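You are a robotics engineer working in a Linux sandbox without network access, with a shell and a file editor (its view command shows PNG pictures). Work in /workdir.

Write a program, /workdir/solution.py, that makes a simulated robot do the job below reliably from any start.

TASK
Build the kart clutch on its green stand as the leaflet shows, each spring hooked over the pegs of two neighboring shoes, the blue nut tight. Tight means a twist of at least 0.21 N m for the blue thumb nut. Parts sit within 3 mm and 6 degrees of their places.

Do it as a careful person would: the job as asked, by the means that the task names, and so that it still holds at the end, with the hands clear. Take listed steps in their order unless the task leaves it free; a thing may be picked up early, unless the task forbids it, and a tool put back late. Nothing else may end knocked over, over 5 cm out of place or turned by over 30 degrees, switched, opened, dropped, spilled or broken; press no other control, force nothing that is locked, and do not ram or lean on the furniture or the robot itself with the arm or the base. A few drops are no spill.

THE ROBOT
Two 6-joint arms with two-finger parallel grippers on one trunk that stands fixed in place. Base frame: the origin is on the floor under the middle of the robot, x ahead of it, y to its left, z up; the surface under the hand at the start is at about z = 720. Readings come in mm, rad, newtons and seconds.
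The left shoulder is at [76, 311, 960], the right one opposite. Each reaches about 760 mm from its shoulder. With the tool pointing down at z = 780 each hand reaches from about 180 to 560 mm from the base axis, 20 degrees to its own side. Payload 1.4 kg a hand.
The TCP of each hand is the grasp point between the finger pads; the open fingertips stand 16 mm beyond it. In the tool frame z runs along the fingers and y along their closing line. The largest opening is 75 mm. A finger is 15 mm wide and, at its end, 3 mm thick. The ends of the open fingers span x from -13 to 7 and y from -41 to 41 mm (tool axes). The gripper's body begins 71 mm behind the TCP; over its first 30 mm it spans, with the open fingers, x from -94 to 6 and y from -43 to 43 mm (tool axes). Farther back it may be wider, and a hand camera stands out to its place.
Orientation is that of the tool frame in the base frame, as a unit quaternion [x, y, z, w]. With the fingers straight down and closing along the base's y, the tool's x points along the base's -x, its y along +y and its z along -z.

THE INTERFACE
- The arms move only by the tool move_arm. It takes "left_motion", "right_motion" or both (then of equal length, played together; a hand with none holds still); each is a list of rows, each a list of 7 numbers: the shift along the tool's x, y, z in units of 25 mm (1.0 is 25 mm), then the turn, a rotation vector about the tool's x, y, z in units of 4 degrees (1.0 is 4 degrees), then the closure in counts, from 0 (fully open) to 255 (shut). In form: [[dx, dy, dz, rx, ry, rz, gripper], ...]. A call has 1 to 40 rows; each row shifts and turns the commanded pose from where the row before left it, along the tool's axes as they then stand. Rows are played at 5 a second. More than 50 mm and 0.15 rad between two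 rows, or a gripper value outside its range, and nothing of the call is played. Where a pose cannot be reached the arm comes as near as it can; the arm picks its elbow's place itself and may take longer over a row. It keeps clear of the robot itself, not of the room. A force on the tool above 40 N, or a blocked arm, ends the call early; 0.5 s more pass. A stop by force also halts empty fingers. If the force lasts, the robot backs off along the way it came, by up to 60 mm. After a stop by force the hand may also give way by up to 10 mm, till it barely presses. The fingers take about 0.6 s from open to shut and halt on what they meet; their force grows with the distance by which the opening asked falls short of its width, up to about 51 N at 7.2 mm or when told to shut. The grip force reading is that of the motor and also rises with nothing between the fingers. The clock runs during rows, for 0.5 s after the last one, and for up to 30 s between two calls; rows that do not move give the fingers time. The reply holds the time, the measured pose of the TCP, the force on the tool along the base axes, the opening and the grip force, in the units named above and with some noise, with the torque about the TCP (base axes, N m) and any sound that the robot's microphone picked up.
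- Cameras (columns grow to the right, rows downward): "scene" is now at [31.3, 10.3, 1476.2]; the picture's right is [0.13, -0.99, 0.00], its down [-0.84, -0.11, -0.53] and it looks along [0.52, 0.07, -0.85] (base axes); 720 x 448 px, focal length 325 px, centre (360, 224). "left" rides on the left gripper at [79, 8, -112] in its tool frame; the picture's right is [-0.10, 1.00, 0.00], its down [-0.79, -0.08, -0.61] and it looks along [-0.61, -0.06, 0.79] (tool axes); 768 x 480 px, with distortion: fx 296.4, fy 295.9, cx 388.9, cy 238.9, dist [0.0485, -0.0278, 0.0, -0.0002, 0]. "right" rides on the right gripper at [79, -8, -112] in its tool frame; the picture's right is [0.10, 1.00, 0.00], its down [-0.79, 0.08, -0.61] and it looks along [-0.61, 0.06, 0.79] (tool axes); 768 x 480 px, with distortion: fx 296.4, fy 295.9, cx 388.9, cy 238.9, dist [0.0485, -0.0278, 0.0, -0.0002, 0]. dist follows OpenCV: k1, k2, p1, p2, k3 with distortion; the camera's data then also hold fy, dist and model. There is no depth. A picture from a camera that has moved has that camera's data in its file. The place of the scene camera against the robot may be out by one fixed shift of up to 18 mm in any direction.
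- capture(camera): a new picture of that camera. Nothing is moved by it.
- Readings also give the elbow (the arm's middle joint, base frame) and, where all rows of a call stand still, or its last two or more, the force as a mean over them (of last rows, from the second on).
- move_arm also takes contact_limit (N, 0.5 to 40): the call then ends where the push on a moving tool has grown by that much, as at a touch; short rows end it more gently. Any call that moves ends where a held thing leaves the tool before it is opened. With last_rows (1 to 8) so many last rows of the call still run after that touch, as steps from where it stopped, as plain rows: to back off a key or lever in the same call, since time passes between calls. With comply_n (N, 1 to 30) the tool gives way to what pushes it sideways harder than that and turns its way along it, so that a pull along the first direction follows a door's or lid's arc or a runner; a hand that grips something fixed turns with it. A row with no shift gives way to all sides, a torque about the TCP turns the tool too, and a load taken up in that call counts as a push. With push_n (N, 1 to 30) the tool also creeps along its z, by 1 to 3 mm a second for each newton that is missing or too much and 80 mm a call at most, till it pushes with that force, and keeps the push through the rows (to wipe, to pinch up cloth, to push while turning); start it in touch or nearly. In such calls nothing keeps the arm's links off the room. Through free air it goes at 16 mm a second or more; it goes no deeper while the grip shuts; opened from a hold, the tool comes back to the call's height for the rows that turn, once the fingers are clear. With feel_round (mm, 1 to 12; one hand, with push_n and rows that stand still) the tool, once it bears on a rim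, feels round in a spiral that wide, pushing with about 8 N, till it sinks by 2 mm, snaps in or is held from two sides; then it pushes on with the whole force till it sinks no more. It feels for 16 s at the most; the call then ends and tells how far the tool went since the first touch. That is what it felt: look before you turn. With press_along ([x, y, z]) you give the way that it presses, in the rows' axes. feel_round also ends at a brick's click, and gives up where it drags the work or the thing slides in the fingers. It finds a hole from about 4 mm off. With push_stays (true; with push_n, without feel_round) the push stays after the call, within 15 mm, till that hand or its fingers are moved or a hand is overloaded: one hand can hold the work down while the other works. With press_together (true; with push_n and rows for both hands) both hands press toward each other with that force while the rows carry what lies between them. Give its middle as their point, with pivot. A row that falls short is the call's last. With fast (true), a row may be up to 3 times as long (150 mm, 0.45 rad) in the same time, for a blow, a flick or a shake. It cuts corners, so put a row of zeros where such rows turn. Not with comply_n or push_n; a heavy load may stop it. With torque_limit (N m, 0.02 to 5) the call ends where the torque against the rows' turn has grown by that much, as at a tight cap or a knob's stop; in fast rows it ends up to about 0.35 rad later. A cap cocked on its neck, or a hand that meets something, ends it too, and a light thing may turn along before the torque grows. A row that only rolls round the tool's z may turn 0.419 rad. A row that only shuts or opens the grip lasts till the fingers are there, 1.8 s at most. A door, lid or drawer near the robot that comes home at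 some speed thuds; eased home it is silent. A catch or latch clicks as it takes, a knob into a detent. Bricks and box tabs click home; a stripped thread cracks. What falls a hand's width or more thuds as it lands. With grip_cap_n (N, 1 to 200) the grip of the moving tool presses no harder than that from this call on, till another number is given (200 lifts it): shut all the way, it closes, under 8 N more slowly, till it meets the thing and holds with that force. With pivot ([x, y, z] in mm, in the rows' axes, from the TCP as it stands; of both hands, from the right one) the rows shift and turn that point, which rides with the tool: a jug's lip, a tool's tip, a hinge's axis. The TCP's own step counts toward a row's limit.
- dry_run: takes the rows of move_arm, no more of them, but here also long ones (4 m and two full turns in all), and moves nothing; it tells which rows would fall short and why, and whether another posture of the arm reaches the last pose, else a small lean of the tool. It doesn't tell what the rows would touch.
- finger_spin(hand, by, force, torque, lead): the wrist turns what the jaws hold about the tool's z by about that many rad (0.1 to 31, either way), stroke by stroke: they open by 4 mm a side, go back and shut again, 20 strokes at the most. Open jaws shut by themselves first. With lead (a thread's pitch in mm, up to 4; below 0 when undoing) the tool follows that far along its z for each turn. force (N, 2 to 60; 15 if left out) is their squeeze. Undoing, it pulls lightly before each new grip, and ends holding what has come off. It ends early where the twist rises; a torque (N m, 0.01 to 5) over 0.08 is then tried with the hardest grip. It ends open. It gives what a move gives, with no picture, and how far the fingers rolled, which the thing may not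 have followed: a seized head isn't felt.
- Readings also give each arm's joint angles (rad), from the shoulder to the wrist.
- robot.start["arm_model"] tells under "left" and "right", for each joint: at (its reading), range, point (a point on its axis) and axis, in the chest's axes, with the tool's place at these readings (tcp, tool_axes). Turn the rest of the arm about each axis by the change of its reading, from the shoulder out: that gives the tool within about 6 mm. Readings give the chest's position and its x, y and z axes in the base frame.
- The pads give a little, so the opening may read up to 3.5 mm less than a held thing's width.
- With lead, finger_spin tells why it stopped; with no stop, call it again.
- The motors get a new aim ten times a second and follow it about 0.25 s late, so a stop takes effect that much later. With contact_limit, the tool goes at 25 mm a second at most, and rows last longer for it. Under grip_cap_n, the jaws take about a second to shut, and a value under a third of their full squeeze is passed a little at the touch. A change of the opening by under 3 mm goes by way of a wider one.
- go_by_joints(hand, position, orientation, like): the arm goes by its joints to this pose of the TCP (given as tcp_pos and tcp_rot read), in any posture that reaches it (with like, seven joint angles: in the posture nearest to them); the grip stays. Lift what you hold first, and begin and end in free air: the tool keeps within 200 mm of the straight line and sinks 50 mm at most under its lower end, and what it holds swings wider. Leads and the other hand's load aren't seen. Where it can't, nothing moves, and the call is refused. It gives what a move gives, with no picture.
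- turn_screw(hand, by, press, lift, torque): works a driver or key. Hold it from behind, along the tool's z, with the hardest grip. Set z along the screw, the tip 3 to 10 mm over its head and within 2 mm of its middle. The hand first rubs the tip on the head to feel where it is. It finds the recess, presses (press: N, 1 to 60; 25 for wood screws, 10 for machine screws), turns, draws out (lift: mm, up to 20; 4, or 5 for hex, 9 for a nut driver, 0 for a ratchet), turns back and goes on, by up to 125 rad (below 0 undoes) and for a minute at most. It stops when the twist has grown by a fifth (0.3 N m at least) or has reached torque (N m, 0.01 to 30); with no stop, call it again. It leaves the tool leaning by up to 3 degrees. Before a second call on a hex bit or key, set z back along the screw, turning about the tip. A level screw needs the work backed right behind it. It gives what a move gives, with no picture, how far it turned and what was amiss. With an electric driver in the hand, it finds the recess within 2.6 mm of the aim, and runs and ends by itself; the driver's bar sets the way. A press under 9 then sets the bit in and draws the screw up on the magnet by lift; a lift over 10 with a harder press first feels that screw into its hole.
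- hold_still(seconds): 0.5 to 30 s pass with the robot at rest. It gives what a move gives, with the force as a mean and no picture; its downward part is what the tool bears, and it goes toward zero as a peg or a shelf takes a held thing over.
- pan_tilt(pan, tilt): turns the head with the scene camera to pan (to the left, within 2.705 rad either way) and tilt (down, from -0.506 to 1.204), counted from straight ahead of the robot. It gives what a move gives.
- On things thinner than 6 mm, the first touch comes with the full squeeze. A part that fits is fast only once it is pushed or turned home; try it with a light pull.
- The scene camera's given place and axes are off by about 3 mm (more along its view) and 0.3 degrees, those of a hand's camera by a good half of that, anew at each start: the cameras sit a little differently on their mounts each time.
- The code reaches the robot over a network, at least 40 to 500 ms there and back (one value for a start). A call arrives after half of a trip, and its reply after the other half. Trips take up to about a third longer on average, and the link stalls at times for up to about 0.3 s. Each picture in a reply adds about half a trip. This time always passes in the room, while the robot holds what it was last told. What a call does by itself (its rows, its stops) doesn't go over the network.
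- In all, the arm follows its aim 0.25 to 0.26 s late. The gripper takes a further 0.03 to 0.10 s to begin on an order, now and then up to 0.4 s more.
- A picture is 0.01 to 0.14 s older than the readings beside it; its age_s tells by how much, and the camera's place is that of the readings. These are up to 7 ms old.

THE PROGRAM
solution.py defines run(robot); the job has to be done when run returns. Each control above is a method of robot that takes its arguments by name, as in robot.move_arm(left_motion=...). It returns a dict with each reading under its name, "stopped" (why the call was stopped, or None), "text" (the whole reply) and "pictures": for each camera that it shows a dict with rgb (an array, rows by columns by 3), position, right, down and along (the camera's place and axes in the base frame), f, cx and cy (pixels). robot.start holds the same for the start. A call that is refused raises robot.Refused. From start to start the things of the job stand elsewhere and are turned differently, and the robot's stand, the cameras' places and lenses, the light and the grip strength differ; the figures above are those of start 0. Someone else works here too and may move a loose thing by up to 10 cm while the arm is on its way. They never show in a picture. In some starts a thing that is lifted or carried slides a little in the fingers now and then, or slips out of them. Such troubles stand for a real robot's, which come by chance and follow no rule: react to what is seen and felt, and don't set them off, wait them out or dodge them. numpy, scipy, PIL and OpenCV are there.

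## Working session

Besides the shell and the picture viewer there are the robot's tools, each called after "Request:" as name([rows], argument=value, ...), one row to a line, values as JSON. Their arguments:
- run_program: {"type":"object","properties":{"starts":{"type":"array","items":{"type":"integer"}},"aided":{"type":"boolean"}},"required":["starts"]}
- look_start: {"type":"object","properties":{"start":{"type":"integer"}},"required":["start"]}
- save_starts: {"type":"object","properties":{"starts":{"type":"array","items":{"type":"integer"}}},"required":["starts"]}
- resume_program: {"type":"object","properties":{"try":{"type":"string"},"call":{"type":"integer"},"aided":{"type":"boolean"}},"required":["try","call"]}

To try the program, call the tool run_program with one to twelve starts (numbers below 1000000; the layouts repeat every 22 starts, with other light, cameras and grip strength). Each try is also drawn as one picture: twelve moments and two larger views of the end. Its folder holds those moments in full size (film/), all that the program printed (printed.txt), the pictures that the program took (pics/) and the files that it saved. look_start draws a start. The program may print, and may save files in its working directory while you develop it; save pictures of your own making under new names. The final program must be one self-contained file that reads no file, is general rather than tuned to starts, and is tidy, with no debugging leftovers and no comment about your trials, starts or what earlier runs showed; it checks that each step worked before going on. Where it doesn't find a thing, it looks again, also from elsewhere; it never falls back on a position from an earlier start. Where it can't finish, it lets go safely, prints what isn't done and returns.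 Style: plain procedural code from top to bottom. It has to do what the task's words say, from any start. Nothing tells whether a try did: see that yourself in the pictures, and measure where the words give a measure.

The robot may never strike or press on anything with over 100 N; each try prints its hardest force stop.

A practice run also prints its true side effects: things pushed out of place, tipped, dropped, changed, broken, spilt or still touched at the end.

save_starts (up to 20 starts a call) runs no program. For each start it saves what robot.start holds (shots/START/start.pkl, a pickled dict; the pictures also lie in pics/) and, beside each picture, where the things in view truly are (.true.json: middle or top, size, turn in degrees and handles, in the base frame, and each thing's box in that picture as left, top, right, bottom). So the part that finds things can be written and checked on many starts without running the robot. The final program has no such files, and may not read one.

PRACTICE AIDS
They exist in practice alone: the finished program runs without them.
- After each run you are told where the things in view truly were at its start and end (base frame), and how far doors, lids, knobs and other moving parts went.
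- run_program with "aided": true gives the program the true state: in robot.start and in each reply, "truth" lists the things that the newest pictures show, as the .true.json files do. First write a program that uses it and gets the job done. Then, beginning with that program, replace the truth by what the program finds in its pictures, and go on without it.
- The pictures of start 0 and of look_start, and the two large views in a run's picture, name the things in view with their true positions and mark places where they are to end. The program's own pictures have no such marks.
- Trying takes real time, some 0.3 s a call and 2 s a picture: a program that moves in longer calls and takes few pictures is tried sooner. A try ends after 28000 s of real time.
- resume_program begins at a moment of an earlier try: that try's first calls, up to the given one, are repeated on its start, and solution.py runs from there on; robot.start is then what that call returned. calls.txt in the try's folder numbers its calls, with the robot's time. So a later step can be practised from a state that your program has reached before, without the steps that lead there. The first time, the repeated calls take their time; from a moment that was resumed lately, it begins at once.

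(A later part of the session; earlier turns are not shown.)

```bash
cd /workdir; cat src/fix.py src/nut.py
```

```text
SPOTS = np.stack(np.meshgrid(*[np.linspace(-6, 6, 41)] * 2, indexing="ij"), -1)


def mounted(*kinds):
    return [part for part in W.built if part.kind in kinds]


def adjust(shot, group, sigma, play, others, turns=(0,)):
    """Fits mounted parts, as one, within the play (shift, turn) that the first of them has on its seat."""
    first = group[0]
    fits = [fit(shot, group, first.T, [sigma[0], sigma[0], 1e-3, 1e-5, 1e-5, sigma[1]], without(others, *group), 2.0, first.T @ turn(a) @ inv(first.T)) for a in turns]
    move, agree = max(fits, key=lambda result: result[1])
    if agree > 0.3:
        seat = seat_pose(STEP[first.kind], first.place)
        off = inv(seat) @ move @ first.T
        move = seat @ turn(np.clip(heading(off[:, 0]), -play[1], play[1]), np.r_[np.clip(off[:2, 3], -play[0], play[0]), 0]) @ inv(first.T)
        for part in group:
            part.T = move @ part.T


def measure_stand(shot):
    """Fits the stand with all that is on it to a picture, then the plate and the shoes as long as they can be seen."""
    snap("stand", shot)  #D
    stand = W.built[0]
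    others = [carried(hand) for hand in SIDE if W.arm[hand].held] + without(neighbours(stand, 120), *W.built)
    frame = turn(heading(stand.T[:, 0]), np.r_[apply(stand.T, [0, 0, 60])[:2], TABLE + 60])
    level = shifted(frame, -60 * UP) @ inv(stand.T)
    move, agree = fit(shot, [thing(part.kind, level @ part.T) for part in W.built], frame, [3, 3, 0.2, 0.002, 0.002, 0.01], others, 4.0)
    if agree > 0.25:
        for part in W.built:
            part.T = move @ level @ part.T
    if mounted("plate") and not mounted("guard"):
        turns = np.radians([0, -2, 2, -4, 4, -6, 6][:3 if mounted("shoe") else 7])
        adjust(shot, mounted("plate", "shoe", "weight", "spring"), (1e-3, 0.03), (0, 0.15), others + W.built, turns)
        for shoe in mounted("shoe"):
            adjust(shot, [shoe] + [part for part in mounted("weight") if part.place == shoe.place], (0.6, 0.03), (0.9, 0.09), others + W.built)
    change = inv(frame) @ move @ frame  #D
    say("  stand", "%.2f" % agree, stand.T[:3, 3], change[:3, 3], np.degrees(rotvec(change[:3, :3])), "yaws", np.degrees([askew(p)[1] for p in mounted("plate", "shoe")]).round(1), np.array([askew(p)[0] for p in mounted("shoe")]).round(1))  #D
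    show(shot, W.built, others, "stand %.2f" % agree, 640)  #D


def goal(plan, rise, aside=(0, 0), spin=0.0):
    """The tool's pose that has the held part so far above its seat."""
    return shifted(seat_pose(plan.step, plan.place) @ turn(plan.turn + spin), np.r_[aside, rise]) @ W.arm[plan.hand].grasp


def offset(plan):
    return carried(plan.hand).T[:3, 3] - seat_pose(plan.step, plan.place)[:3, 3]


def look(plan):
    """Measures the seat and the held part. Tells whether the part has slid."""
    shot = shoot(plan.hand)
    measure_stand(shot)
    return measure_held(plan.hand, shot)


def approach(plan):
    """Brings the held part to just above where it has to go on."""
    travel(plan.hand, goal(plan, plan.step.depth + 6))
    for rise in (17, 6):
        move(plan.hand, goal(plan, plan.step.depth + rise), 8)
        look(plan)


def likeliest(plan, misses):
    """The shift at which the held part most likely goes on, given the places where it has borne on a rim.
    A picture tells least along the line of sight, and the height of these touches tells how far it was out that way."""
    ray = carried(plan.hand).T[:3, 3] - apply(tool(plan.hand), W.mount[plan.hand][:3, 3])
    slant = ray[:2] / -ray[2]
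    high = np.percentile([miss[2] for miss in misses], 25) - plan.step.depth if misses else 0.0
    away = SPOTS + 0.5 * np.clip(high, -4, 4) * slant
    spread = 0.85 ** 2 * np.eye(2) + 1.2 ** 2 * np.outer(slant, slant)
    belief = (1 + np.einsum("ijk,kl,ijl->ij", away, np.linalg.inv(spread), away) / 4) ** -3
    for miss in misses:
        belief *= 1 - 0.75 * np.exp(-((SPOTS - miss[:2]) ** 2).sum(-1) / 1.1)
    return SPOTS.reshape(-1, 2)[cv2.GaussianBlur(belief, (0, 0), 3).argmax()]


def engage(plan):
    """Lowers the held part until it goes on; where it bears on a rim, lifts it and tries elsewhere."""
    hand, depth, misses = plan.hand, plan.step.depth, []
    for k in range(30):
        aside = likeliest(plan, misses)
        if k:
            move(hand, goal(plan, depth + 13, aside), 8, free=False)
            move(hand, goal(plan, depth + 5, aside), 3)
        if k % 3 == 2 and look(plan):
            misses = []
        before = offset(plan)
        move(hand, goal(plan, max(depth - 11, -6), aside), 3, free=False)
        after = offset(plan)
        say("  peck", aside, before - depth * UP, after - depth * UP)  #D
        if after[2] < max(depth - 5.5, 1.3):
            return True
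        misses.append(after if np.linalg.norm(after[:2] - before[:2]) < 3.5 else np.r_[before[:2], after[2]])
    return False


def slide(plan):
    """Slides the held part down to its seat, rocking it where it sticks."""
    for _ in range(4):
        move(plan.hand, goal(plan, plan.drop or -6), 6, free=False)
        here = offset(plan)[2]
        say("  slid", offset(plan), plan.drop)  #D
        if here < plan.drop + 2.5:
            return True
        drive(plan.hand, [angles(plan.hand, goal(plan, here - 8, 4 * np.array([math.cos(a), math.sin(a)]))) for a in np.arange(14) * 0.9], free=False)
        say("  wiggled", offset(plan))  #D
    return offset(plan)[2] < plan.drop + 6


def release(plan, rise=0.0):
    """Lets go of the held part at its seat and lifts the hand off it."""
    part = let_go(plan.hand, W.arm[plan.hand].hold.width + 5)
    part.T, part.place = shifted(seat_pose(plan.step, plan.place) @ turn(plan.turn), rise * UP), plan.place
    W.built.append(part)
    move(plan.hand, shifted(tool(plan.hand), 25 * UP), 10, free=False)
    return part


def seated(hand, part):
    """Looks, from other sides too if need be, whether a part sits on its seat. Returns that, and where else it was seen."""
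    elsewhere, depth = None, STEP[part.kind].depth
    for shot in itertools.chain([shoot(hand)], itertools.islice(inspect(middle(part), 170), 2)):
        measure_stand(shot)
        snap("seated", shot, hand)  #D
        frame, others = pose(None, middle(part)), without(W.built, part)
        T, agree = best_fit(shot, part, frame, [1, 1, 1.5, 0.04, 0.04, 0.03], others, [(0, 0, 0)])
        off = np.linalg.norm(middle(thing(part.kind, T)) - middle(part))
        say("  seated %.2f" % agree, middle(thing(part.kind, T)) - middle(part), "tilt %.1f" % math.degrees(math.acos(T[2, 2])))  #D
        show(shot, [thing(part.kind, T)], others, "seated %s %.2f" % (part.kind, agree))  #D
        for rise in np.arange(3.5, depth + 4, 3.5) if agree < 0.6 else ():
            raised = thing(part.kind, shifted(part.T, rise * UP))
            P, better = best_fit(shot, raised, shifted(frame, rise * UP), [0.7, 0.7, 2, 0.04, 0.04, 0.03], others, [(0, 0, 0)])
            if better > agree + 0.1:
                T, agree, off = P, better, np.linalg.norm(middle(thing(part.kind, P)) - middle(part))
                say("  raised %.2f" % agree, off)  #D
        if agree > 0.35 and off < 2.6 and T[2, 2] > math.cos(0.09):
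            return True, None
        elsewhere = T if agree > 0.45 else elsewhere
    return False, elsewhere


def mount(plan):
    """Brings the held part to its seat, lets go of it and checks that it sits there."""
    hand, this = plan.hand, plan.step
    arm = W.arm[hand]
    approach(plan)
    if not (engage(plan) and slide(plan)):
        move(hand, goal(plan, this.depth + 25), 8, free=False)
        arm.mountable = False
        for part in (arm.held, W.built[0]) if this.kind == "plate" else ():
            part.oriented, part.flats[0] = False, part.flats[0] - 0.15
        raise Setback("the %s does not go on" % this.kind)
    part = release(plan)
    home, elsewhere = seated(hand, part)
    if not home:
        W.built = without(W.built, part)
        if elsewhere is None:
            raise missing(part)
        part.T = turn(heading(elsewhere[:, 0]), elsewhere[:3, 3])
        raise Setback("the %s has not gone home" % this.kind)


def askew(part):
    """How far a mounted part is shifted sideways and turned from its place on the stand."""
    off = inv(W.built[0].T @ STEP[part.kind].places[part.place]) @ part.T
    return off[1, 3], heading(off[:, 0])


def crookedness(shoe):
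    shift, angle = askew(shoe)
    return max(abs(shift) / 3, abs(angle) / math.radians(6))


def set_straight(plan):
    """Grips a mounted shoe by its pegs and draws it, and the plate with it, to its place."""
    hand, shoe = plan.hand, plan.part
    arm = W.arm[hand]
    travel(hand, shifted(shoe.T @ plan.G, 30 * UP))
    measure_stand(shoot(hand))
    grip_part(plan)
    place = W.built[0].T @ STEP["shoe"].places[shoe.place]
    beyond = 0.0
    try:
        for _ in range(7):
            move(hand, place @ pose(None, [0, beyond, -1]) @ arm.grasp, 2, free=False)
            off = inv(place) @ tool(hand) @ inv(arm.grasp)
            say("  drawn", beyond, off[:3, 3], "%.1f" % math.degrees(heading(off[:, 0])))  #D
            if abs(off[1, 3]) < 0.7:
                break
            beyond = np.clip((beyond if beyond * off[1, 3] < 0 else 0) - 1.2 * off[1, 3], -12, 12)
        move(hand, tool(hand), free=False)
    finally:
        set_grip(hand, plan.grip.width + 6)
    expected = place @ turn(0, (0, np.clip(off[1, 3], -3, 3), 0))
    lug = askew(mounted("plate")[0])[1] * LUG
    drawn = W.built[0].T @ turn((np.clip(lug, off[1, 3] - 1, off[1, 3] + 1) - lug) / LUG) @ inv(W.built[0].T)
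    for part in mounted("plate", "shoe", "weight"):
        part.T = drawn @ part.T
    shoe.T = expected
    for weight in mounted("weight"):
        weight.T = seat_pose(STEP["weight"], weight.place)
    move(hand, shifted(tool(hand), 25 * UP), 10, free=False)
    measure_stand(shoot(hand))


def straighten():
    """The plate and the shoes have play: sets them square on the stand."""
    for _ in range(9):
        for shot in itertools.islice(inspect(apply(W.built[0].T, [0, 0, 59]), 190), 1):
            measure_stand(shot)
            measure_stand(shot)
        shoes = sorted([shoe for shoe in mounted("shoe") if crookedness(shoe) > 0.5], key=crookedness, reverse=True)
        plan = next((plan for plan in (taking(shoe, [], {}, holds=MOUNTED_SHOE_HOLDS) for shoe in shoes) if plan.hand), None)
        say("straighten", np.array([crookedness(shoe) for shoe in mounted("shoe")]), plan and (plan.part.place, plan.hand, math.degrees(plan.tilt), plan.cost))  #D
        if not plan:
            break
        set_straight(plan)
    if max(map(crookedness, mounted("shoe"))) > 1:
        raise Setback("the shoes do not sit square")
    return True
PITCH = 1.5
# The twist read at the wrist includes up to 0.2 N m of the joints' friction.
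TIGHT = 0.5


def strokes(hand, G):
    """How to turn the nut with the tool at G in its frame: the cost, the turn at which a stroke begins, and its length."""
    seat = shifted(seat_pose(STEP["nut"], 0), 5 * UP)
    costs = np.array([strain(hand, seat @ turn(-a) @ G, 0.5) for a in AROUND])
    return min((np.roll(costs, -k)[:n + 1].max() - 0.4 * n, -AROUND[k], AROUND[n]) for k in range(len(AROUND)) for n in range(1, 9))


def stroke(hand, axis, angle):
    """Swings the tool about an upright axis, given as a frame."""
    T = inv(axis) @ tool(hand)
    return drive(hand, [angles(hand, axis @ turn(angle * s) @ T) for s in eased(0, abs(angle), 1)], free=False)


def start_nut(plan):
    """Sets the nut on the thread and turns it until a light pull shows that it has caught."""
    hand, depth, misses = plan.hand, plan.step.depth, []
    _, plan.turn, length = strokes(hand, W.arm[hand].grasp)
    say("strokes", math.degrees(plan.turn), math.degrees(length))  #D
    for _ in range(8):
        approach(plan)
        aside = likeliest(plan, misses)
        move(hand, goal(plan, depth - 8, aside), 3, free=False)
        misses.append(offset(plan))
        path = [angles(hand, goal(plan, misses[-1][2] - 4, aside, -length * s)) for s in eased(0, length, 1)]
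        drive(hand, path, free=False)
        low = offset(plan)[2]
        move(hand, shifted(tool(hand), 8 * UP), 3, free=False)
        say("  nut", misses[-1], "low %.1f" % low, "pulled", offset(plan))  #D
        if offset(plan)[2] < low + 3.5:
            move(hand, tool(hand), free=False)
            release(plan, depth - 2.5)
            return
    W.arm[hand].mountable = False
    raise Setback("the nut does not catch the thread")


def nip(hand, axis):
    """Turns on in small steps, for as long as the nut holds back. Tells whether it has stood enough twist."""
    start = tool(hand)
    for ahead in np.arange(0.035, 0.25, 0.012):
        drive(hand, [angles(hand, axis @ turn(-ahead) @ inv(axis) @ start)], free=False)
        twist, went = W.reply[hand + "_wrist_torque"][2], -rotvec(tool(hand)[:3, :3] @ start[:3, :3].T)[2]
        say("  nip %.3f went %.3f twist %.2f" % (ahead, went, twist), W.arm[hand].opening, W.reply[hand + "_grasp_force"], true_of("nut"))  #D
        if twist > TIGHT and note(W.robot.hold_still(seconds=0.5))[hand + "_wrist_torque"][2] > TIGHT - 0.05:
            return True
        if went > 0.02 and twist < 0.25:
            break
    return False


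def tighten():
    """Runs the nut down, stroke by stroke, with a light grip that slips before it can do harm, then makes it tight."""
    nut, grip = mounted("nut")[0], HOLDS["nut"][0]
    options = [(hand, tilt, shifted(grip_pose(grip, 0, tilt), 1.5 * UP)) for hand in SIDE for tilt in TILTS[[0, 1, 3, 5]]]
    hand, _, G = min(options, key=lambda option: strokes(option[0], option[2])[0] + (option[1] / 0.3) ** 2)
    _, begin, length = strokes(hand, G)
    say("tighten", hand, math.degrees(_), math.degrees(begin), math.degrees(length))  #D
    travel(hand, seat_pose(STEP["nut"], 0) @ turn(begin) @ G)
    set_grip(hand, grip.width + grip.gape)
    tight = False
    for _ in range(math.ceil(60 / length)):
        measure_stand(shoot(hand))
        axis = seat_pose(STEP["nut"], 0)
        move(hand, axis @ turn(begin) @ G, 6)
        try:
            set_grip(hand, 0)
            if not gripping(hand, grip.width):
                raise Setback("the fingers do not find the nut")
            tight = nip(hand, axis)
            if tight and "after_tight" in globals(): after_tight(hand, axis)  #D
            if not tight:
                set_grip(hand, 0, grip_cap_n=15)
                stroke(hand, axis, -length)
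                say("  stroke", W.reply[hand + "_wrist_torque"], (inv(axis) @ tool(hand) @ inv(G))[:3, 3], W.arm[hand].opening, W.reply[hand + "_grasp_force"])  #D
        finally:
            set_grip(hand, grip.width + grip.gape, grip_cap_n=200)
        turned = (begin - heading((inv(axis) @ tool(hand) @ inv(G))[:, 0]) + 1) % (2 * math.pi) - 1
        nut.T = shifted(axis, 0 if tight else max(0, nut.T[2, 3] - axis[2, 3] - PITCH * turned / (2 * math.pi)) * UP)
        if tight:
            break
        drive(hand, [angles(hand, axis @ turn(begin - turned * (1 - s)) @ G) for s in eased(0, abs(turned), 1)])
    move(hand, shifted(tool(hand), 25 * UP), 10)
    if not (tight and seated(hand, nut)[0]):
        raise Setback("the nut is not tight on its seat")
    return True
```

```bash
cd /workdir; cat src/job.py src/dbg.py; cat dev.py sub.py; cat lg.py tl.py
```

```text
def lacking():
    """How many things of each kind have no known place."""
    known = [part.kind for part in W.things if part.sure] + [arm.held.kind for arm in W.arm.values() if arm.held]
    return {name: sort.count - known.count(name) for name, sort in KINDS.items() if sort.count > known.count(name)}


def wide_views():
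    """Yields pictures of the bench: from the head, then from the hands, first of where a thing was last seen."""
    for hand in SIDE:
        park(hand)
    yield shoot("scene")
    if W.last_seen is not None:
        yield from itertools.islice(inspect(np.r_[W.last_seen[:2], TABLE], 280), 3)
    for hand, view in itertools.product(SIDE, SURVEY):
        if not W.arm[hand].held:
            travel(hand, true_tool(hand, posture(hand, *view)))
            yield shoot(hand)


def check(part):
    """Looks closely whether a thing is about where it is thought to be."""
    shots = list(itertools.islice(inspect(middle(part), 190), 2))
    if shots:
        locate(shots, part, 15, 0.5)
    say("seek", part.kind, part.T[:3, 3], part.sure)  #D
    return part.sure


def seek(name):
    """Looks for the things whose places are not known, until one of this kind is found."""
    known, false = lacking()[name], []
    if any(check(part) for part in W.things if part.kind == name and not part.sure):
        return
    for shot in wide_views():
        for part in spot(shot, lacking(), [part for part in W.things if part.sure] + false)[0]:
            W.things = [other for other in W.things if other.sure or other.kind != part.kind] + [part]
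            false += [part] * (not check(part))
        if lacking().get(name, 0) < known:
            W.things = [part for part in W.things if part.sure or part.kind in lacking()]
            return
    raise Setback("the %s cannot be found" % name)


def deliver(hand, seats):
    """Mounts the held part, or sets it down where it can be taken better."""
    arm = W.arm[hand]
    plan = mounting(hand, arm.hold, arm.grasp, seats, 0.0 if arm.direct else 1.0) if arm.mountable else SimpleNamespace(cost=math.inf)
    if plan.cost + (arm.tilt / 0.6) ** 2 < (math.inf if arm.direct else 6 + 2 * W.relays):
        say("mount", arm.held.kind, plan.place, "cost %.1f" % plan.cost, "psi %.0f" % (math.degrees(heading(goal(plan, 0)[:, 1])) - 90))  #D
        start_nut(plan) if plan.step.kind == "nut" else mount(plan)
        W.relays, W.tried = 0, []
    else:
        say("relay", arm.held.kind, plan.cost)  #D
        W.relays += 1
        set_down(hand, relay(hand, seats))
        if W.relays > 5:
            raise Setback("no way is found to hold the %s for its seat" % seats[0].step.kind)


def advance(this):
    """Does the next thing that a step of the leaflet needs. Tells whether the step is done."""
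    checkpoint(this)  #D
    holding = [hand for hand, arm in W.arm.items() if arm.held]
    parts = [part for part in without(W.things, *W.built) if part.kind == this.kind]
    if holding:
        deliver(holding[0], open_seats(this))
    elif this.kind in lacking():
        seek(this.kind)
    elif not W.built[0].oriented:
        orient(W.built[0])
    elif this.kind == "plate" and not parts[0].oriented:
        orient(parts[0])
    else:
        plan = choose([part for part in parts if part.sure], open_seats(this))
        if not plan.hand:
            raise missing(parts[0])
        say("pick", this.kind, plan.part.T[:3, 3], plan.hand, "w", plan.grip.width, "tilt %.0f way %.0f cost %.1f" % (math.degrees(plan.tilt), math.degrees(heading(-plan.G[:, 0])), plan.cost))  #D
        pick(plan)
    return not open_seats(this)


def persist(patience, action, *arguments):
    """Repeats an action until it tells that its work is done, through so many setbacks."""
    while True:
        try:
            if action(*arguments):
                return
        except Setback as trouble:
            say("SETBACK", trouble)  #D
            patience -= 1
            if patience < 0:
                raise


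def begin():
    """Calibrates the arms and finds the things."""
    shots = survey()
    W.robot.pan_tilt(pan=0.1, tilt=1.0)
    first_look(shots, shoot("scene"))
    if "stand" in lacking():
        seek("stand")
    W.built = [part for part in W.things if part.kind == "stand"]
    return True


def withdraw():
    """Puts down what is still held and takes both hands clear."""
    for hand, arm in W.arm.items():
        try:
            if arm.held:
                set_down(hand, relay(hand, []))
            park(hand)
        except (Setback, W.robot.Refused) as trouble:
            print("The %s hand could not be taken clear: %s." % (hand, trouble))


def run(robot):
    robot = harness(robot)  #D
    wake(robot)
    left = [this.kind for this in STEPS] + ["tightening"]
    try:
        persist(1, begin)
        for this in STEPS:
            persist(4 + len(this.places), advance, this)
            if this.kind == "weight":
                persist(2, straighten)
            left.remove(this.kind)
        persist(2, tighten)
        print("The clutch is built and the nut is tight.")
    except (Setback, robot.Refused) as trouble:
        print("Stopped, because %s. Not done: %s." % (trouble, ", ".join(left)))
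    withdraw()
import pickle, os, time, glob, traceback
np.set_printoptions(precision=2, suppress=True, linewidth=190)
TILES = []
DEV = SimpleNamespace(calls=0, n=0, live=False, truth=None)
def say(*a): print('%4.0f' % (W.reply['t'] if hasattr(W, 'reply') else 0), *a, **({'file': DEV.log, 'flush': True} if DEV.live else {}))
def show(s, group, others=(), label='', size=320, around=None):
    P = visible_edges(s, group, others)[0]
    uv = project(s, P) if len(P) > 3 else project(s, np.array([middle(g) for g in group]))
    box = uv if around is None else project(s, apply(group[0].T, at_height(arc(14), around)))
    c = (box.min(0) + box.max(0)) / 2; h = max((box.max(0) - box.min(0)).max() / 2 + 10, 25); sc = size / 2 / h
    M = np.array([[sc, 0, size / 2 - sc * c[0]], [0, sc, size / 2 - sc * c[1]]])
    im = cv2.warpAffine(np.asarray(s.rgb, np.uint8), M, (size, size), flags=cv2.INTER_CUBIC); im = (255 * (im / 255.) ** .7).astype(np.uint8)
    for p in (uv @ M[:, :2].T + M[:, 2])[:len(P)]: cv2.circle(im, tuple(np.round(p * 16).astype(int)), 9, (0, 255, 255), -1, cv2.LINE_AA, 4)
    cv2.putText(im, '%d t%d %s' % (len(TILES), W.reply['t'] if hasattr(W, 'reply') else 0, label), (3, 14), 0, .5, (255, 0, 255), 1, cv2.LINE_AA)
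    TILES.append(cv2.imencode('.jpg', im[..., ::-1], [1, 85])[1]); LABELS.append((W.reply['t'] if hasattr(W, 'reply') else 0, label))
LABELS = []
def true_of(word): return [(x["centre"], x["yaw"]) for x in (DEV.truth or []) if word in x["name"]]
def sounds(): return [l for l in W.reply["text"].split("\n") if not l.startswith(("left", "right", "chest", "head", "t:"))]
def tiles(name, T=None, cols=6, size=320):
    t = [cv2.resize(cv2.imdecode(x, 1), (size, size), interpolation=cv2.INTER_AREA) for x in (TILES if T is None else T)]; t += [0 * t[0]] * (-len(t) % cols)
    cv2.imwrite(name, np.vstack([np.hstack(t[i:i + cols]) for i in range(0, len(t), cols)]))
class Proxy:
    def __init__(self, robot): self.r = robot; self.start = robot.start; self.Refused = robot.Refused
    def __getattr__(self, name):
        def call(**kw):
            out = getattr(self.r, name)(**kw); DEV.calls += 1; DEV.truth = out.get('truth', DEV.truth)
            if name != 'capture':
                DEV.heard = [l for l in out['text'].split('\n') if not l.startswith(('left', 'right', 'chest', 'head', 't:', 'stops so far'))]
                if DEV.heard and not out['stopped']: say('HEARD', DEV.heard)
            CALLS.append((DEV.calls, name, kw, {k: v for k, v in out.items() if k not in ('pictures', 'truth')}, {h: ik(h, a.aim) for h, a in getattr(W, 'arm', {}).items()})); return out
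        return call
def harness(robot):
    DEV.live = True; DEV.log = open('log.txt', 'w'); return Proxy(robot)
def flat_state():
    index = list(W.things) + [a.held for a in W.arm.values() if a.held]
    at = lambda p: next(i for i, o in enumerate(index) if o is p)
    s = {k: v for k, v in vars(W).items() if k not in ('robot', 'reply', 'things', 'built', 'arm')}
    arms = {h: {**vars(a), 'held': at(a.held) if a.held else None} for h, a in W.arm.items()}
    return s, [{k: v for k, v in vars(p).items() if k != 'shape'} for p in index], len(W.things), [at(p) for p in W.built], arms
def unflatten(state):
    s, parts, n, built, arms = state
    vars(W).update(s); index = [thing(p['kind'], p['T']) for p in parts]
    for a, p in zip(index, parts): vars(a).update(p)
    W.things, W.built = index[:n], [index[i] for i in built]
    W.arm = {h: SimpleNamespace(**{**a, 'held': None if a['held'] is None else index[a['held']]}) for h, a in arms.items()}
SNAPS = []; JPG = {}
def snap(label, shot, *args):
    if not DEV.live: return
    if not hasattr(shot, 'key'): shot.key = len(JPG); JPG[shot.key] = cv2.imencode('.jpg', np.asarray(shot.rgb, np.uint8)[..., ::-1], [1, 96, cv2.IMWRITE_JPEG_SAMPLING_FACTOR, cv2.IMWRITE_JPEG_SAMPLING_FACTOR_444])[1]
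    SNAPS.append((W.reply['t'], label, args, pickle.dumps(({k: v for k, v in vars(shot).items() if k not in ('rgb', 'soft', 'free')}, flat_state()))))
def unsnap(snaps, jpg, i):
    t, label, args, blob = snaps[i]; s, state = pickle.loads(blob); unflatten(state); W.reply = {'t': t}
    return prepare(SimpleNamespace(**s, rgb=cv2.imdecode(jpg[s['key']], 1)[..., ::-1]))
CKS = []; CALLS = []; DRIVES = []
def checkpoint(this):
    CKS.append(pickle.dumps((DEV.calls, {k: v for k, v in W.reply.items() if k not in ('pictures', 'text', 'truth')}, flat_state()))); say('#', DEV.calls, this.kind)
    if this.kind == globals().get('STOP_AT'): raise SystemExit
def restore(robot):
    if 'RESUME' not in globals(): return False
    DEV.calls, reply, state = pickle.loads(RESUME[0]); unflatten(state); W.robot, W.reply = robot, reply
    say('resumed', DEV.calls); return True
if 'run' in globals():
    real_run = globals().get('experiment', run)
    def run(robot):
        try: real_run(robot)
        except SystemExit: pass
        except Exception: print(traceback.format_exc()[-700:]); say(traceback.format_exc())
        finally:
            say('end, cpu %.0f' % time.process_time()); pickle.dump((CKS, TILES, LABELS), open('dev.pkl', 'wb')); pickle.dump((CALLS, DRIVES), open('calls.pkl', 'wb')); pickle.dump((SNAPS, JPG), open('snaps.pkl', 'wb'))
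import pickle,glob,time,sys
def load(*names):
    g=sys._getframe(1).f_globals
    for n in names: exec(compile(open(f'/workdir/src/{n}.py').read(),f'src/{n}.py','exec'),g)
    g['np'].set_printoptions(precision=2,suppress=True,linewidth=190); g.setdefault("say",print)
def sub(f,*pairs):
    s=open(f'/workdir/src/{f}.py').read()
    for a,b in pairs:
        assert s.count(a)==1,(f,a,s.count(a)); s=s.replace(a,b)
    open(f'/workdir/src/{f}.py','w').write(s)
# lg.py run [t0 t1]: one line per pick / mount
import sys,re
for run in sys.argv[1].split(','):
    print('==',run);cur='';n=0
    t0,t1=map(float,sys.argv[2:4]) if len(sys.argv)>2 else (0,1e9)
    def nums(s): return [float(x) for x in re.findall(r'-?\d+\.\d*(?:e-?\d+)?|-?\d+',s)]
    def v(x): return '('+','.join('%.1f'%a for a in x)+')'
    for l in open(f'runs/{run}/log.txt'):
        w=l.split()
        if len(w)<2 or not w[0].isdigit() or not t0<=int(w[0])<=t1: continue
        k=w[1];x=nums(l)[1:]
        if k=='pick':
            print(cur);m=re.search(r'(left|right) w (\S+) tilt (\S+)',l);cur='%s %s %s%s t%s'%(w[0],w[2],m[1][0],m[2],m[3]);n=0
        elif k=='grip': cur+=' g'+v(x[3:6])
        elif k=='held' and ' h' not in cur: cur+=' h%.2f'%x[0]+v(x[1:4])
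        elif k=='held' and (max(map(abs,x[1:4]))>1.5 or x[0]<.35): cur+=' H%.2f'%x[0]+v(x[1:4])
        elif k=='mount' and len(w)>4 and w[4]=='cost': cur+=' M%s'%w[3];n=0
        elif k=='peck': n+=1;last=x[5:8]
        elif k=='slid': cur+=' p%d z%.1f'%(n,x[2]) if n else ' z%.1f'%x[2];n=0
        elif k=='seated': cur+=' S%.2f'%x[0]+v(x[1:4])
        elif k in('relay','wiggled'): cur+=' '+k
        elif k in('SETBACK','STOP','seek','strokes','tight'): cur+=(' p%d'%n if n else '')+'\n     '+l.strip().split('; the comm')[0][:110];n=0
    print(cur)
# tl.py run t0 t1 [filter] [cols] [size] : sheet of overlay tiles
import sys,pickle,cv2,numpy as np,re,glob
out=[];a=sys.argv;size=int(a[6]) if len(a)>6 else 320;cols=int(a[5]) if len(a)>5 else 5
for f in sorted(sum([glob.glob(f'runs/{r}/dev.pkl') for r in a[1].split(',')],[])):
    _,T,L=pickle.load(open(f,'rb'))
    out+=[cv2.resize(cv2.imdecode(x,1),(size,size),interpolation=cv2.INTER_AREA) for x,(t,l) in zip(T,L) if float(a[2])<=t<=float(a[3]) and re.search(a[4] if len(a)>4 else '',l)]
print(len(out));out=out[:cols*(1800//size)];out+=[0*out[0]]*(-len(out)%cols)
cv2.imwrite('v/a.png',np.vstack([np.hstack(out[i:i+cols]) for i in range(0,len(out),cols)]))
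```

```bash
cd /workdir; ls runs | tr '\n' ' '; echo; python3 lg.py $(ls runs | grep '^018' | head -2 | tr '\n' ',' | sed 's/,$//') | cut -c1-200
```

```text
002_start1 003_start0 004_start0 005_start0 005_start3 006_start1 006_start11 006_start14 006_start17 006_start2 006_start5 007_start2 008_start2 008_start5 009_start2 009_start5 010_start2 011_start11 011_start2 011_start5 012_start2 013_start2 014_start1 014_start11 014_start14 014_start2 015_start1 015_start11 015_start2 016_start1 016_start11 016_start14 016_start17 016_start2 016_start3 016_start4 016_start5 017_start3 017_start4 017_start6 017_start7 018_start23 018_start24 018_start25 018_start26 018_start27 018_start28 018_start29 018_start33 018_start36 018_start39 
== 018_start23

141 spacer l29.6 t24 g(2.2,0.6,-0.4) h0.67(-0.0,-0.1,0.1) M0 p2 z0.9 S0.72(-3.2,1.3,2.1) S0.70(-0.1,-0.6,2.4)
209 plate l27.2 t12 g(-1.9,-0.2,-0.5) h0.58(-0.3,-0.1,0.1) M0 p1 z-0.3 S0.68(0.2,0.4,0.6)
247 shoe l30.4 t0 g(0.6,1.0,-0.3) h0.70(-0.0,-0.1,0.2) M0 p2 z-0.5 S0.71(-0.2,-0.3,-0.1)
295 shoe l30.4 t0 g(0.3,0.4,-0.3) h0.77(-0.1,-0.3,0.3) M3 p1 z0.1 S0.73(-0.5,-0.1,0.9)
341 shoe r30.4 t0 g(0.8,-2.8,-1.1) h0.74(0.3,-0.0,0.2) relay
385 shoe l30.4 t0 g(-1.1,-0.2,-0.1) h0.70(-0.1,-0.2,0.2) M2 p3 z-0.2 S0.77(-0.1,0.1,0.4)
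450 shoe r30.4 t24 g(0.0,0.2,-0.9) h0.83(1.6,-0.1,0.3) relay
491 shoe l30.4 t12 g(-0.1,0.9,-0.1) h0.69(-0.1,-0.1,0.2) M1 H0.74(-1.0,0.1,1.5) p1 z-0.2 S0.73(-0.8,0.0,2.0)
541 weight l8.8 t12 g(0.1,1.2,0.8) h0.95(-0.2,0.2,-0.0) M1 p3 z5.0 S0.70(0.3,0.1,-0.2)
600 weight r8.8 t24 g(1.4,-1.1,1.6) h0.94(-3.7,0.0,-0.1) relay
644 weight l8.8 t0 g(-0.3,1.1,0.6) h0.00(0.0,0.0,0.0) M0 H0.35(-0.2,0.1,-4.6) H0.43(-0.2,-0.0,-3.3) p1 z5.0 S0.77(-0.4,0.3,-0.1)
696 weight r8.8 t36 g(1.4,-1.1,2.0) h0.94(-0.1,0.1,0.0) M3 p1 z2.3 S0.87(-0.1,-0.1,0.8)
748 weight r8.8 t51 g(4.8,5.2,1.2) h0.00(0.0,0.0,0.0) relay
794 weight l8.8 t0 g(0.7,-2.1,-1.0) h0.29(-1.9,0.4,-0.0) M2 H0.35(-0.2,-0.0,-5.0) H0.70(-0.6,-0.4,-5.7) H0.34(0.0,-0.1,0.3) H0.72(-0.4,-0.2,-5.0) p6 z4.4 S0.65(-0.4,-0.5,-0.8)
897 spring r7.1 t0 g(-0.9,0.3,-1.0) h0.67(0.2,0.1,0.0) relay
938 spring l7.1 t0 g(-1.4,-0.3,-0.3) h0.79(-0.1,-0.2,0.1) M3 p2 z-1.3 S0.72(-0.7,0.0,1.2)
996 spring r7.1 t0 g(0.3,0.2,-1.4) h0.76(0.7,-0.2,-0.0) relay
1037 spring l7.1 t0 g(0.1,0.8,-0.4) h0.81(0.3,-0.2,0.1) M0 H0.74(-0.3,0.1,2.3) p1 z-1.1 S0.73(0.1,-0.8,0.7)
1091 spring r7.1 t0 g(0.8,-0.4,-1.2) h0.69(1.4,-0.2,0.1) relay
1134 spring l7.1 t0 g(0.4,1.2,-0.1) h0.78(0.5,-0.2,0.1) M2 H0.70(-0.4,0.0,2.6) p1 z-0.4 S0.74(0.3,0.3,0.4)
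1187 spring r7.1 t24 g(0.1,1.5,-1.0) h0.59(0.1,-0.4,-0.0) relay
1232 spring l7.1 t12 g(0.1,1.0,0.0) h0.79(0.5,-0.2,0.1) M1 p3 z-0.6 S0.61(0.9,1.0,0.8)
1302 bush l24.7 t12 g(1.5,-0.9,0.9) h0.92(0.0,0.0,0.0) M0 p1 z-0.6 S0.65(-0.9,0.7,0.7)
1347 guard l32.6 t12 g(0.0,0.6,-0.3) h0.66(-0.1,-0.1,-0.1) M0 p2 z-0.1 S0.69(0.4,-0.1,0.1)
1400 drum l41 t36 g(-0.2,-1.9,16.5)
     1431 SETBACK the drum is not where it was
     1440 seek drum [618.71 113.09 720.07] True
1440 drum l41 t36 g(0.1,-0.0,-0.7) h0.53(-0.1,-0.1,0.7) M0 H0.57(-0.3,0.1,-3.7) H0.35(-0.4,0.0,1.7) H0.33(-0.9,-0.0,0.8) H0.34(-1.0,-0.0,0.6) H0.32(-0.8,-0.1,0.7) H0.34(-0.8,-0.0,0.5) p27 z-0.0 S0.55(
1703 washer r29.4 t36 g(0.9,-1.4,1.4) h0.73(0.0,-0.3,0.0) M0 p2 z0.4 S0.31(0.2,-0.1,0.5) S0.44(0.1,-1.1,-1.0)
1775 nut l31.8 t12 g(1.6,0.1,2.0) h0.82(-0.2,-0.1,-0.1) M0
     1808 strokes -225.0 119.99999999999999
     2004 SETBACK the nut does not catch the thread relay
2017 nut l31.8 t12 g(1.3,-0.2,1.0) h0.74(0.6,-0.2,-0.3) M0
     2032 strokes -225.0 119.99999999999999
     2232 SETBACK the nut does not catch the thread relay
2246 nut l31.8 t12 g(-0.0,-0.3,0.9) h0.72(-0.0,-0.2,-0.3) M0
     2262 strokes -225.0 119.99999999999999 S0.78(0.8,0.8,0.3)
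== 018_start24

138 spacer l29.6 t0 g(-1.3,-1.1,0.1) h0.66(-0.6,0.1,0.0) M0 p1 z4.2 wiggled z2.5 S0.71(-1.5,1.1,4.4) S0.78(0.6,0.3,0.2)
198 plate l27.2 t0 g(-0.9,0.2,0.1) h0.55(-0.3,0.3,0.1) M0 H0.63(0.1,-0.1,-4.3) p3 z0.1 S0.70(0.1,0.4,1.2)
252 shoe l30.4 t0 g(1.0,0.2,-0.2) h0.75(-0.0,0.1,0.1) M3 p1 z0.2 S0.68(-0.2,-0.1,0.6)
289 shoe r30.4 t24 g(-0.1,0.3,-0.8) h0.78(-1.3,0.0,0.0) M0 p1 z0.3 S0.84(0.1,-2.2,2.4) S0.75(-0.0,0.1,0.7)
353 shoe l30.4 t24 g(2.8,0.2,0.4) h0.68(0.0,0.3,-0.1) M1 p1 z-0.2 S0.70(-1.2,-0.0,2.1)
403 shoe r30.4 t0 g(0.1,-0.9,-0.9) h0.79(0.1,-0.0,0.2) relay
440 shoe l30.4 t0 g(0.0,-1.8,0.2) h0.74(-0.8,0.2,0.1) M2 p7 z0.2 S0.73(-0.1,0.3,0.8)
538 weight r8.8 t24 g(2.0,2.0,1.6) h0.82(-2.0,0.3,-0.1) M0 p1 z1.5 S0.88(0.1,-0.2,0.1)
602 weight r8.8 t24 g(-0.1,0.7,1.3) h0.90(0.2,-0.4,-0.1) M3 p3 z2.3 S0.77(0.1,-0.0,0.3)
662 weight r8.8 t24 g(0.7,0.5,1.7) h0.93(0.8,-0.0,-0.0) M2 p1 z1.4 S0.85(-0.5,0.6,0.1)
705 weight r8.8 t36 g(-0.7,-0.3,-1.9) h0.94(-2.2,-0.0,-0.0) M1 H0.82(0.0,0.1,-4.0) p5 z16.2 wiggled z16.3 wiggled z17.0 wiggled z17.7 wiggled S0.56(-1.1,-0.1,0.5) g(0.8,-1.1,-0.3) g(-1.4,0.3,-1.1) g(-
970 spring r7.1 t24 g(1.8,-0.5,-1.1) h0.56(0.8,0.0,-0.0) M0 p2 z0.5 S0.56(0.5,-0.8,1.4)
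1028 spring r7.1 t24 g(2.8,0.8,-1.1) h0.56(-0.4,-0.7,-0.0) M2 p2 z0.2 S0.60(-1.0,0.9,0.6)
1081 spring r7.1 t0 g(0.7,0.4,-1.3) h0.69(0.5,-0.0,0.1) relay
1112 spring l7.1 t0 g(1.1,0.3,0.5) h0.78(-0.1,0.3,-0.1) M3 p10 z-0.8 S0.67(-0.2,-0.0,1.2)
1232 spring r7.1 t0 g(-0.7,-1.1,-1.0) h0.74(0.2,-0.1,0.0) relay
1275 spring l7.1 t24 g(4.5,-1.3,0.8) h0.75(0.3,0.5,-0.0) M1 p1 z-0.2 S0.60(-0.0,0.1,1.8)
1330 bush l24.7 t12 g(-1.0,-0.6,0.8) h0.87(-0.7,0.3,-0.3) M0 p3 z3.0 wiggled z-1.4 S0.69(-0.6,0.5,0.4)
1401 guard l32.6 t12 g(-0.3,-1.3,0.1) h0.66(-0.0,0.3,-0.4) M0 p1 z-0.2 S0.67(0.3,0.3,0.5)
1442 drum l41 t36 g(-0.5,2.0,1.2) h0.55(0.1,0.4,0.2) M0 p14 z1.9 S0.56(1.3,-0.4,0.3)
1595 washer r29.4 t24 g(-0.4,2.3,0.1) h0.72(-1.4,-0.0,-0.3) M0 p4 z15.9 wiggled z5.3 S0.77(-1.9,-2.0,3.8) S0.76(0.3,0.2,-0.9)
1696 nut l31.8 t24 g(6.1,0.2,4.0) h0.81(-0.7,0.0,-0.3) M0
     1728 strokes -225.0 119.99999999999999
     2151 STOP left stopped in row 17 (left hand): the held thing left the tool
     2192 STOP left stopped in row 18 (left hand): the held thing left the tool
     2235 STOP left stopped in row 19 (left hand): the held thing left the tool S0.75(1.1,0.1,0.1)
```

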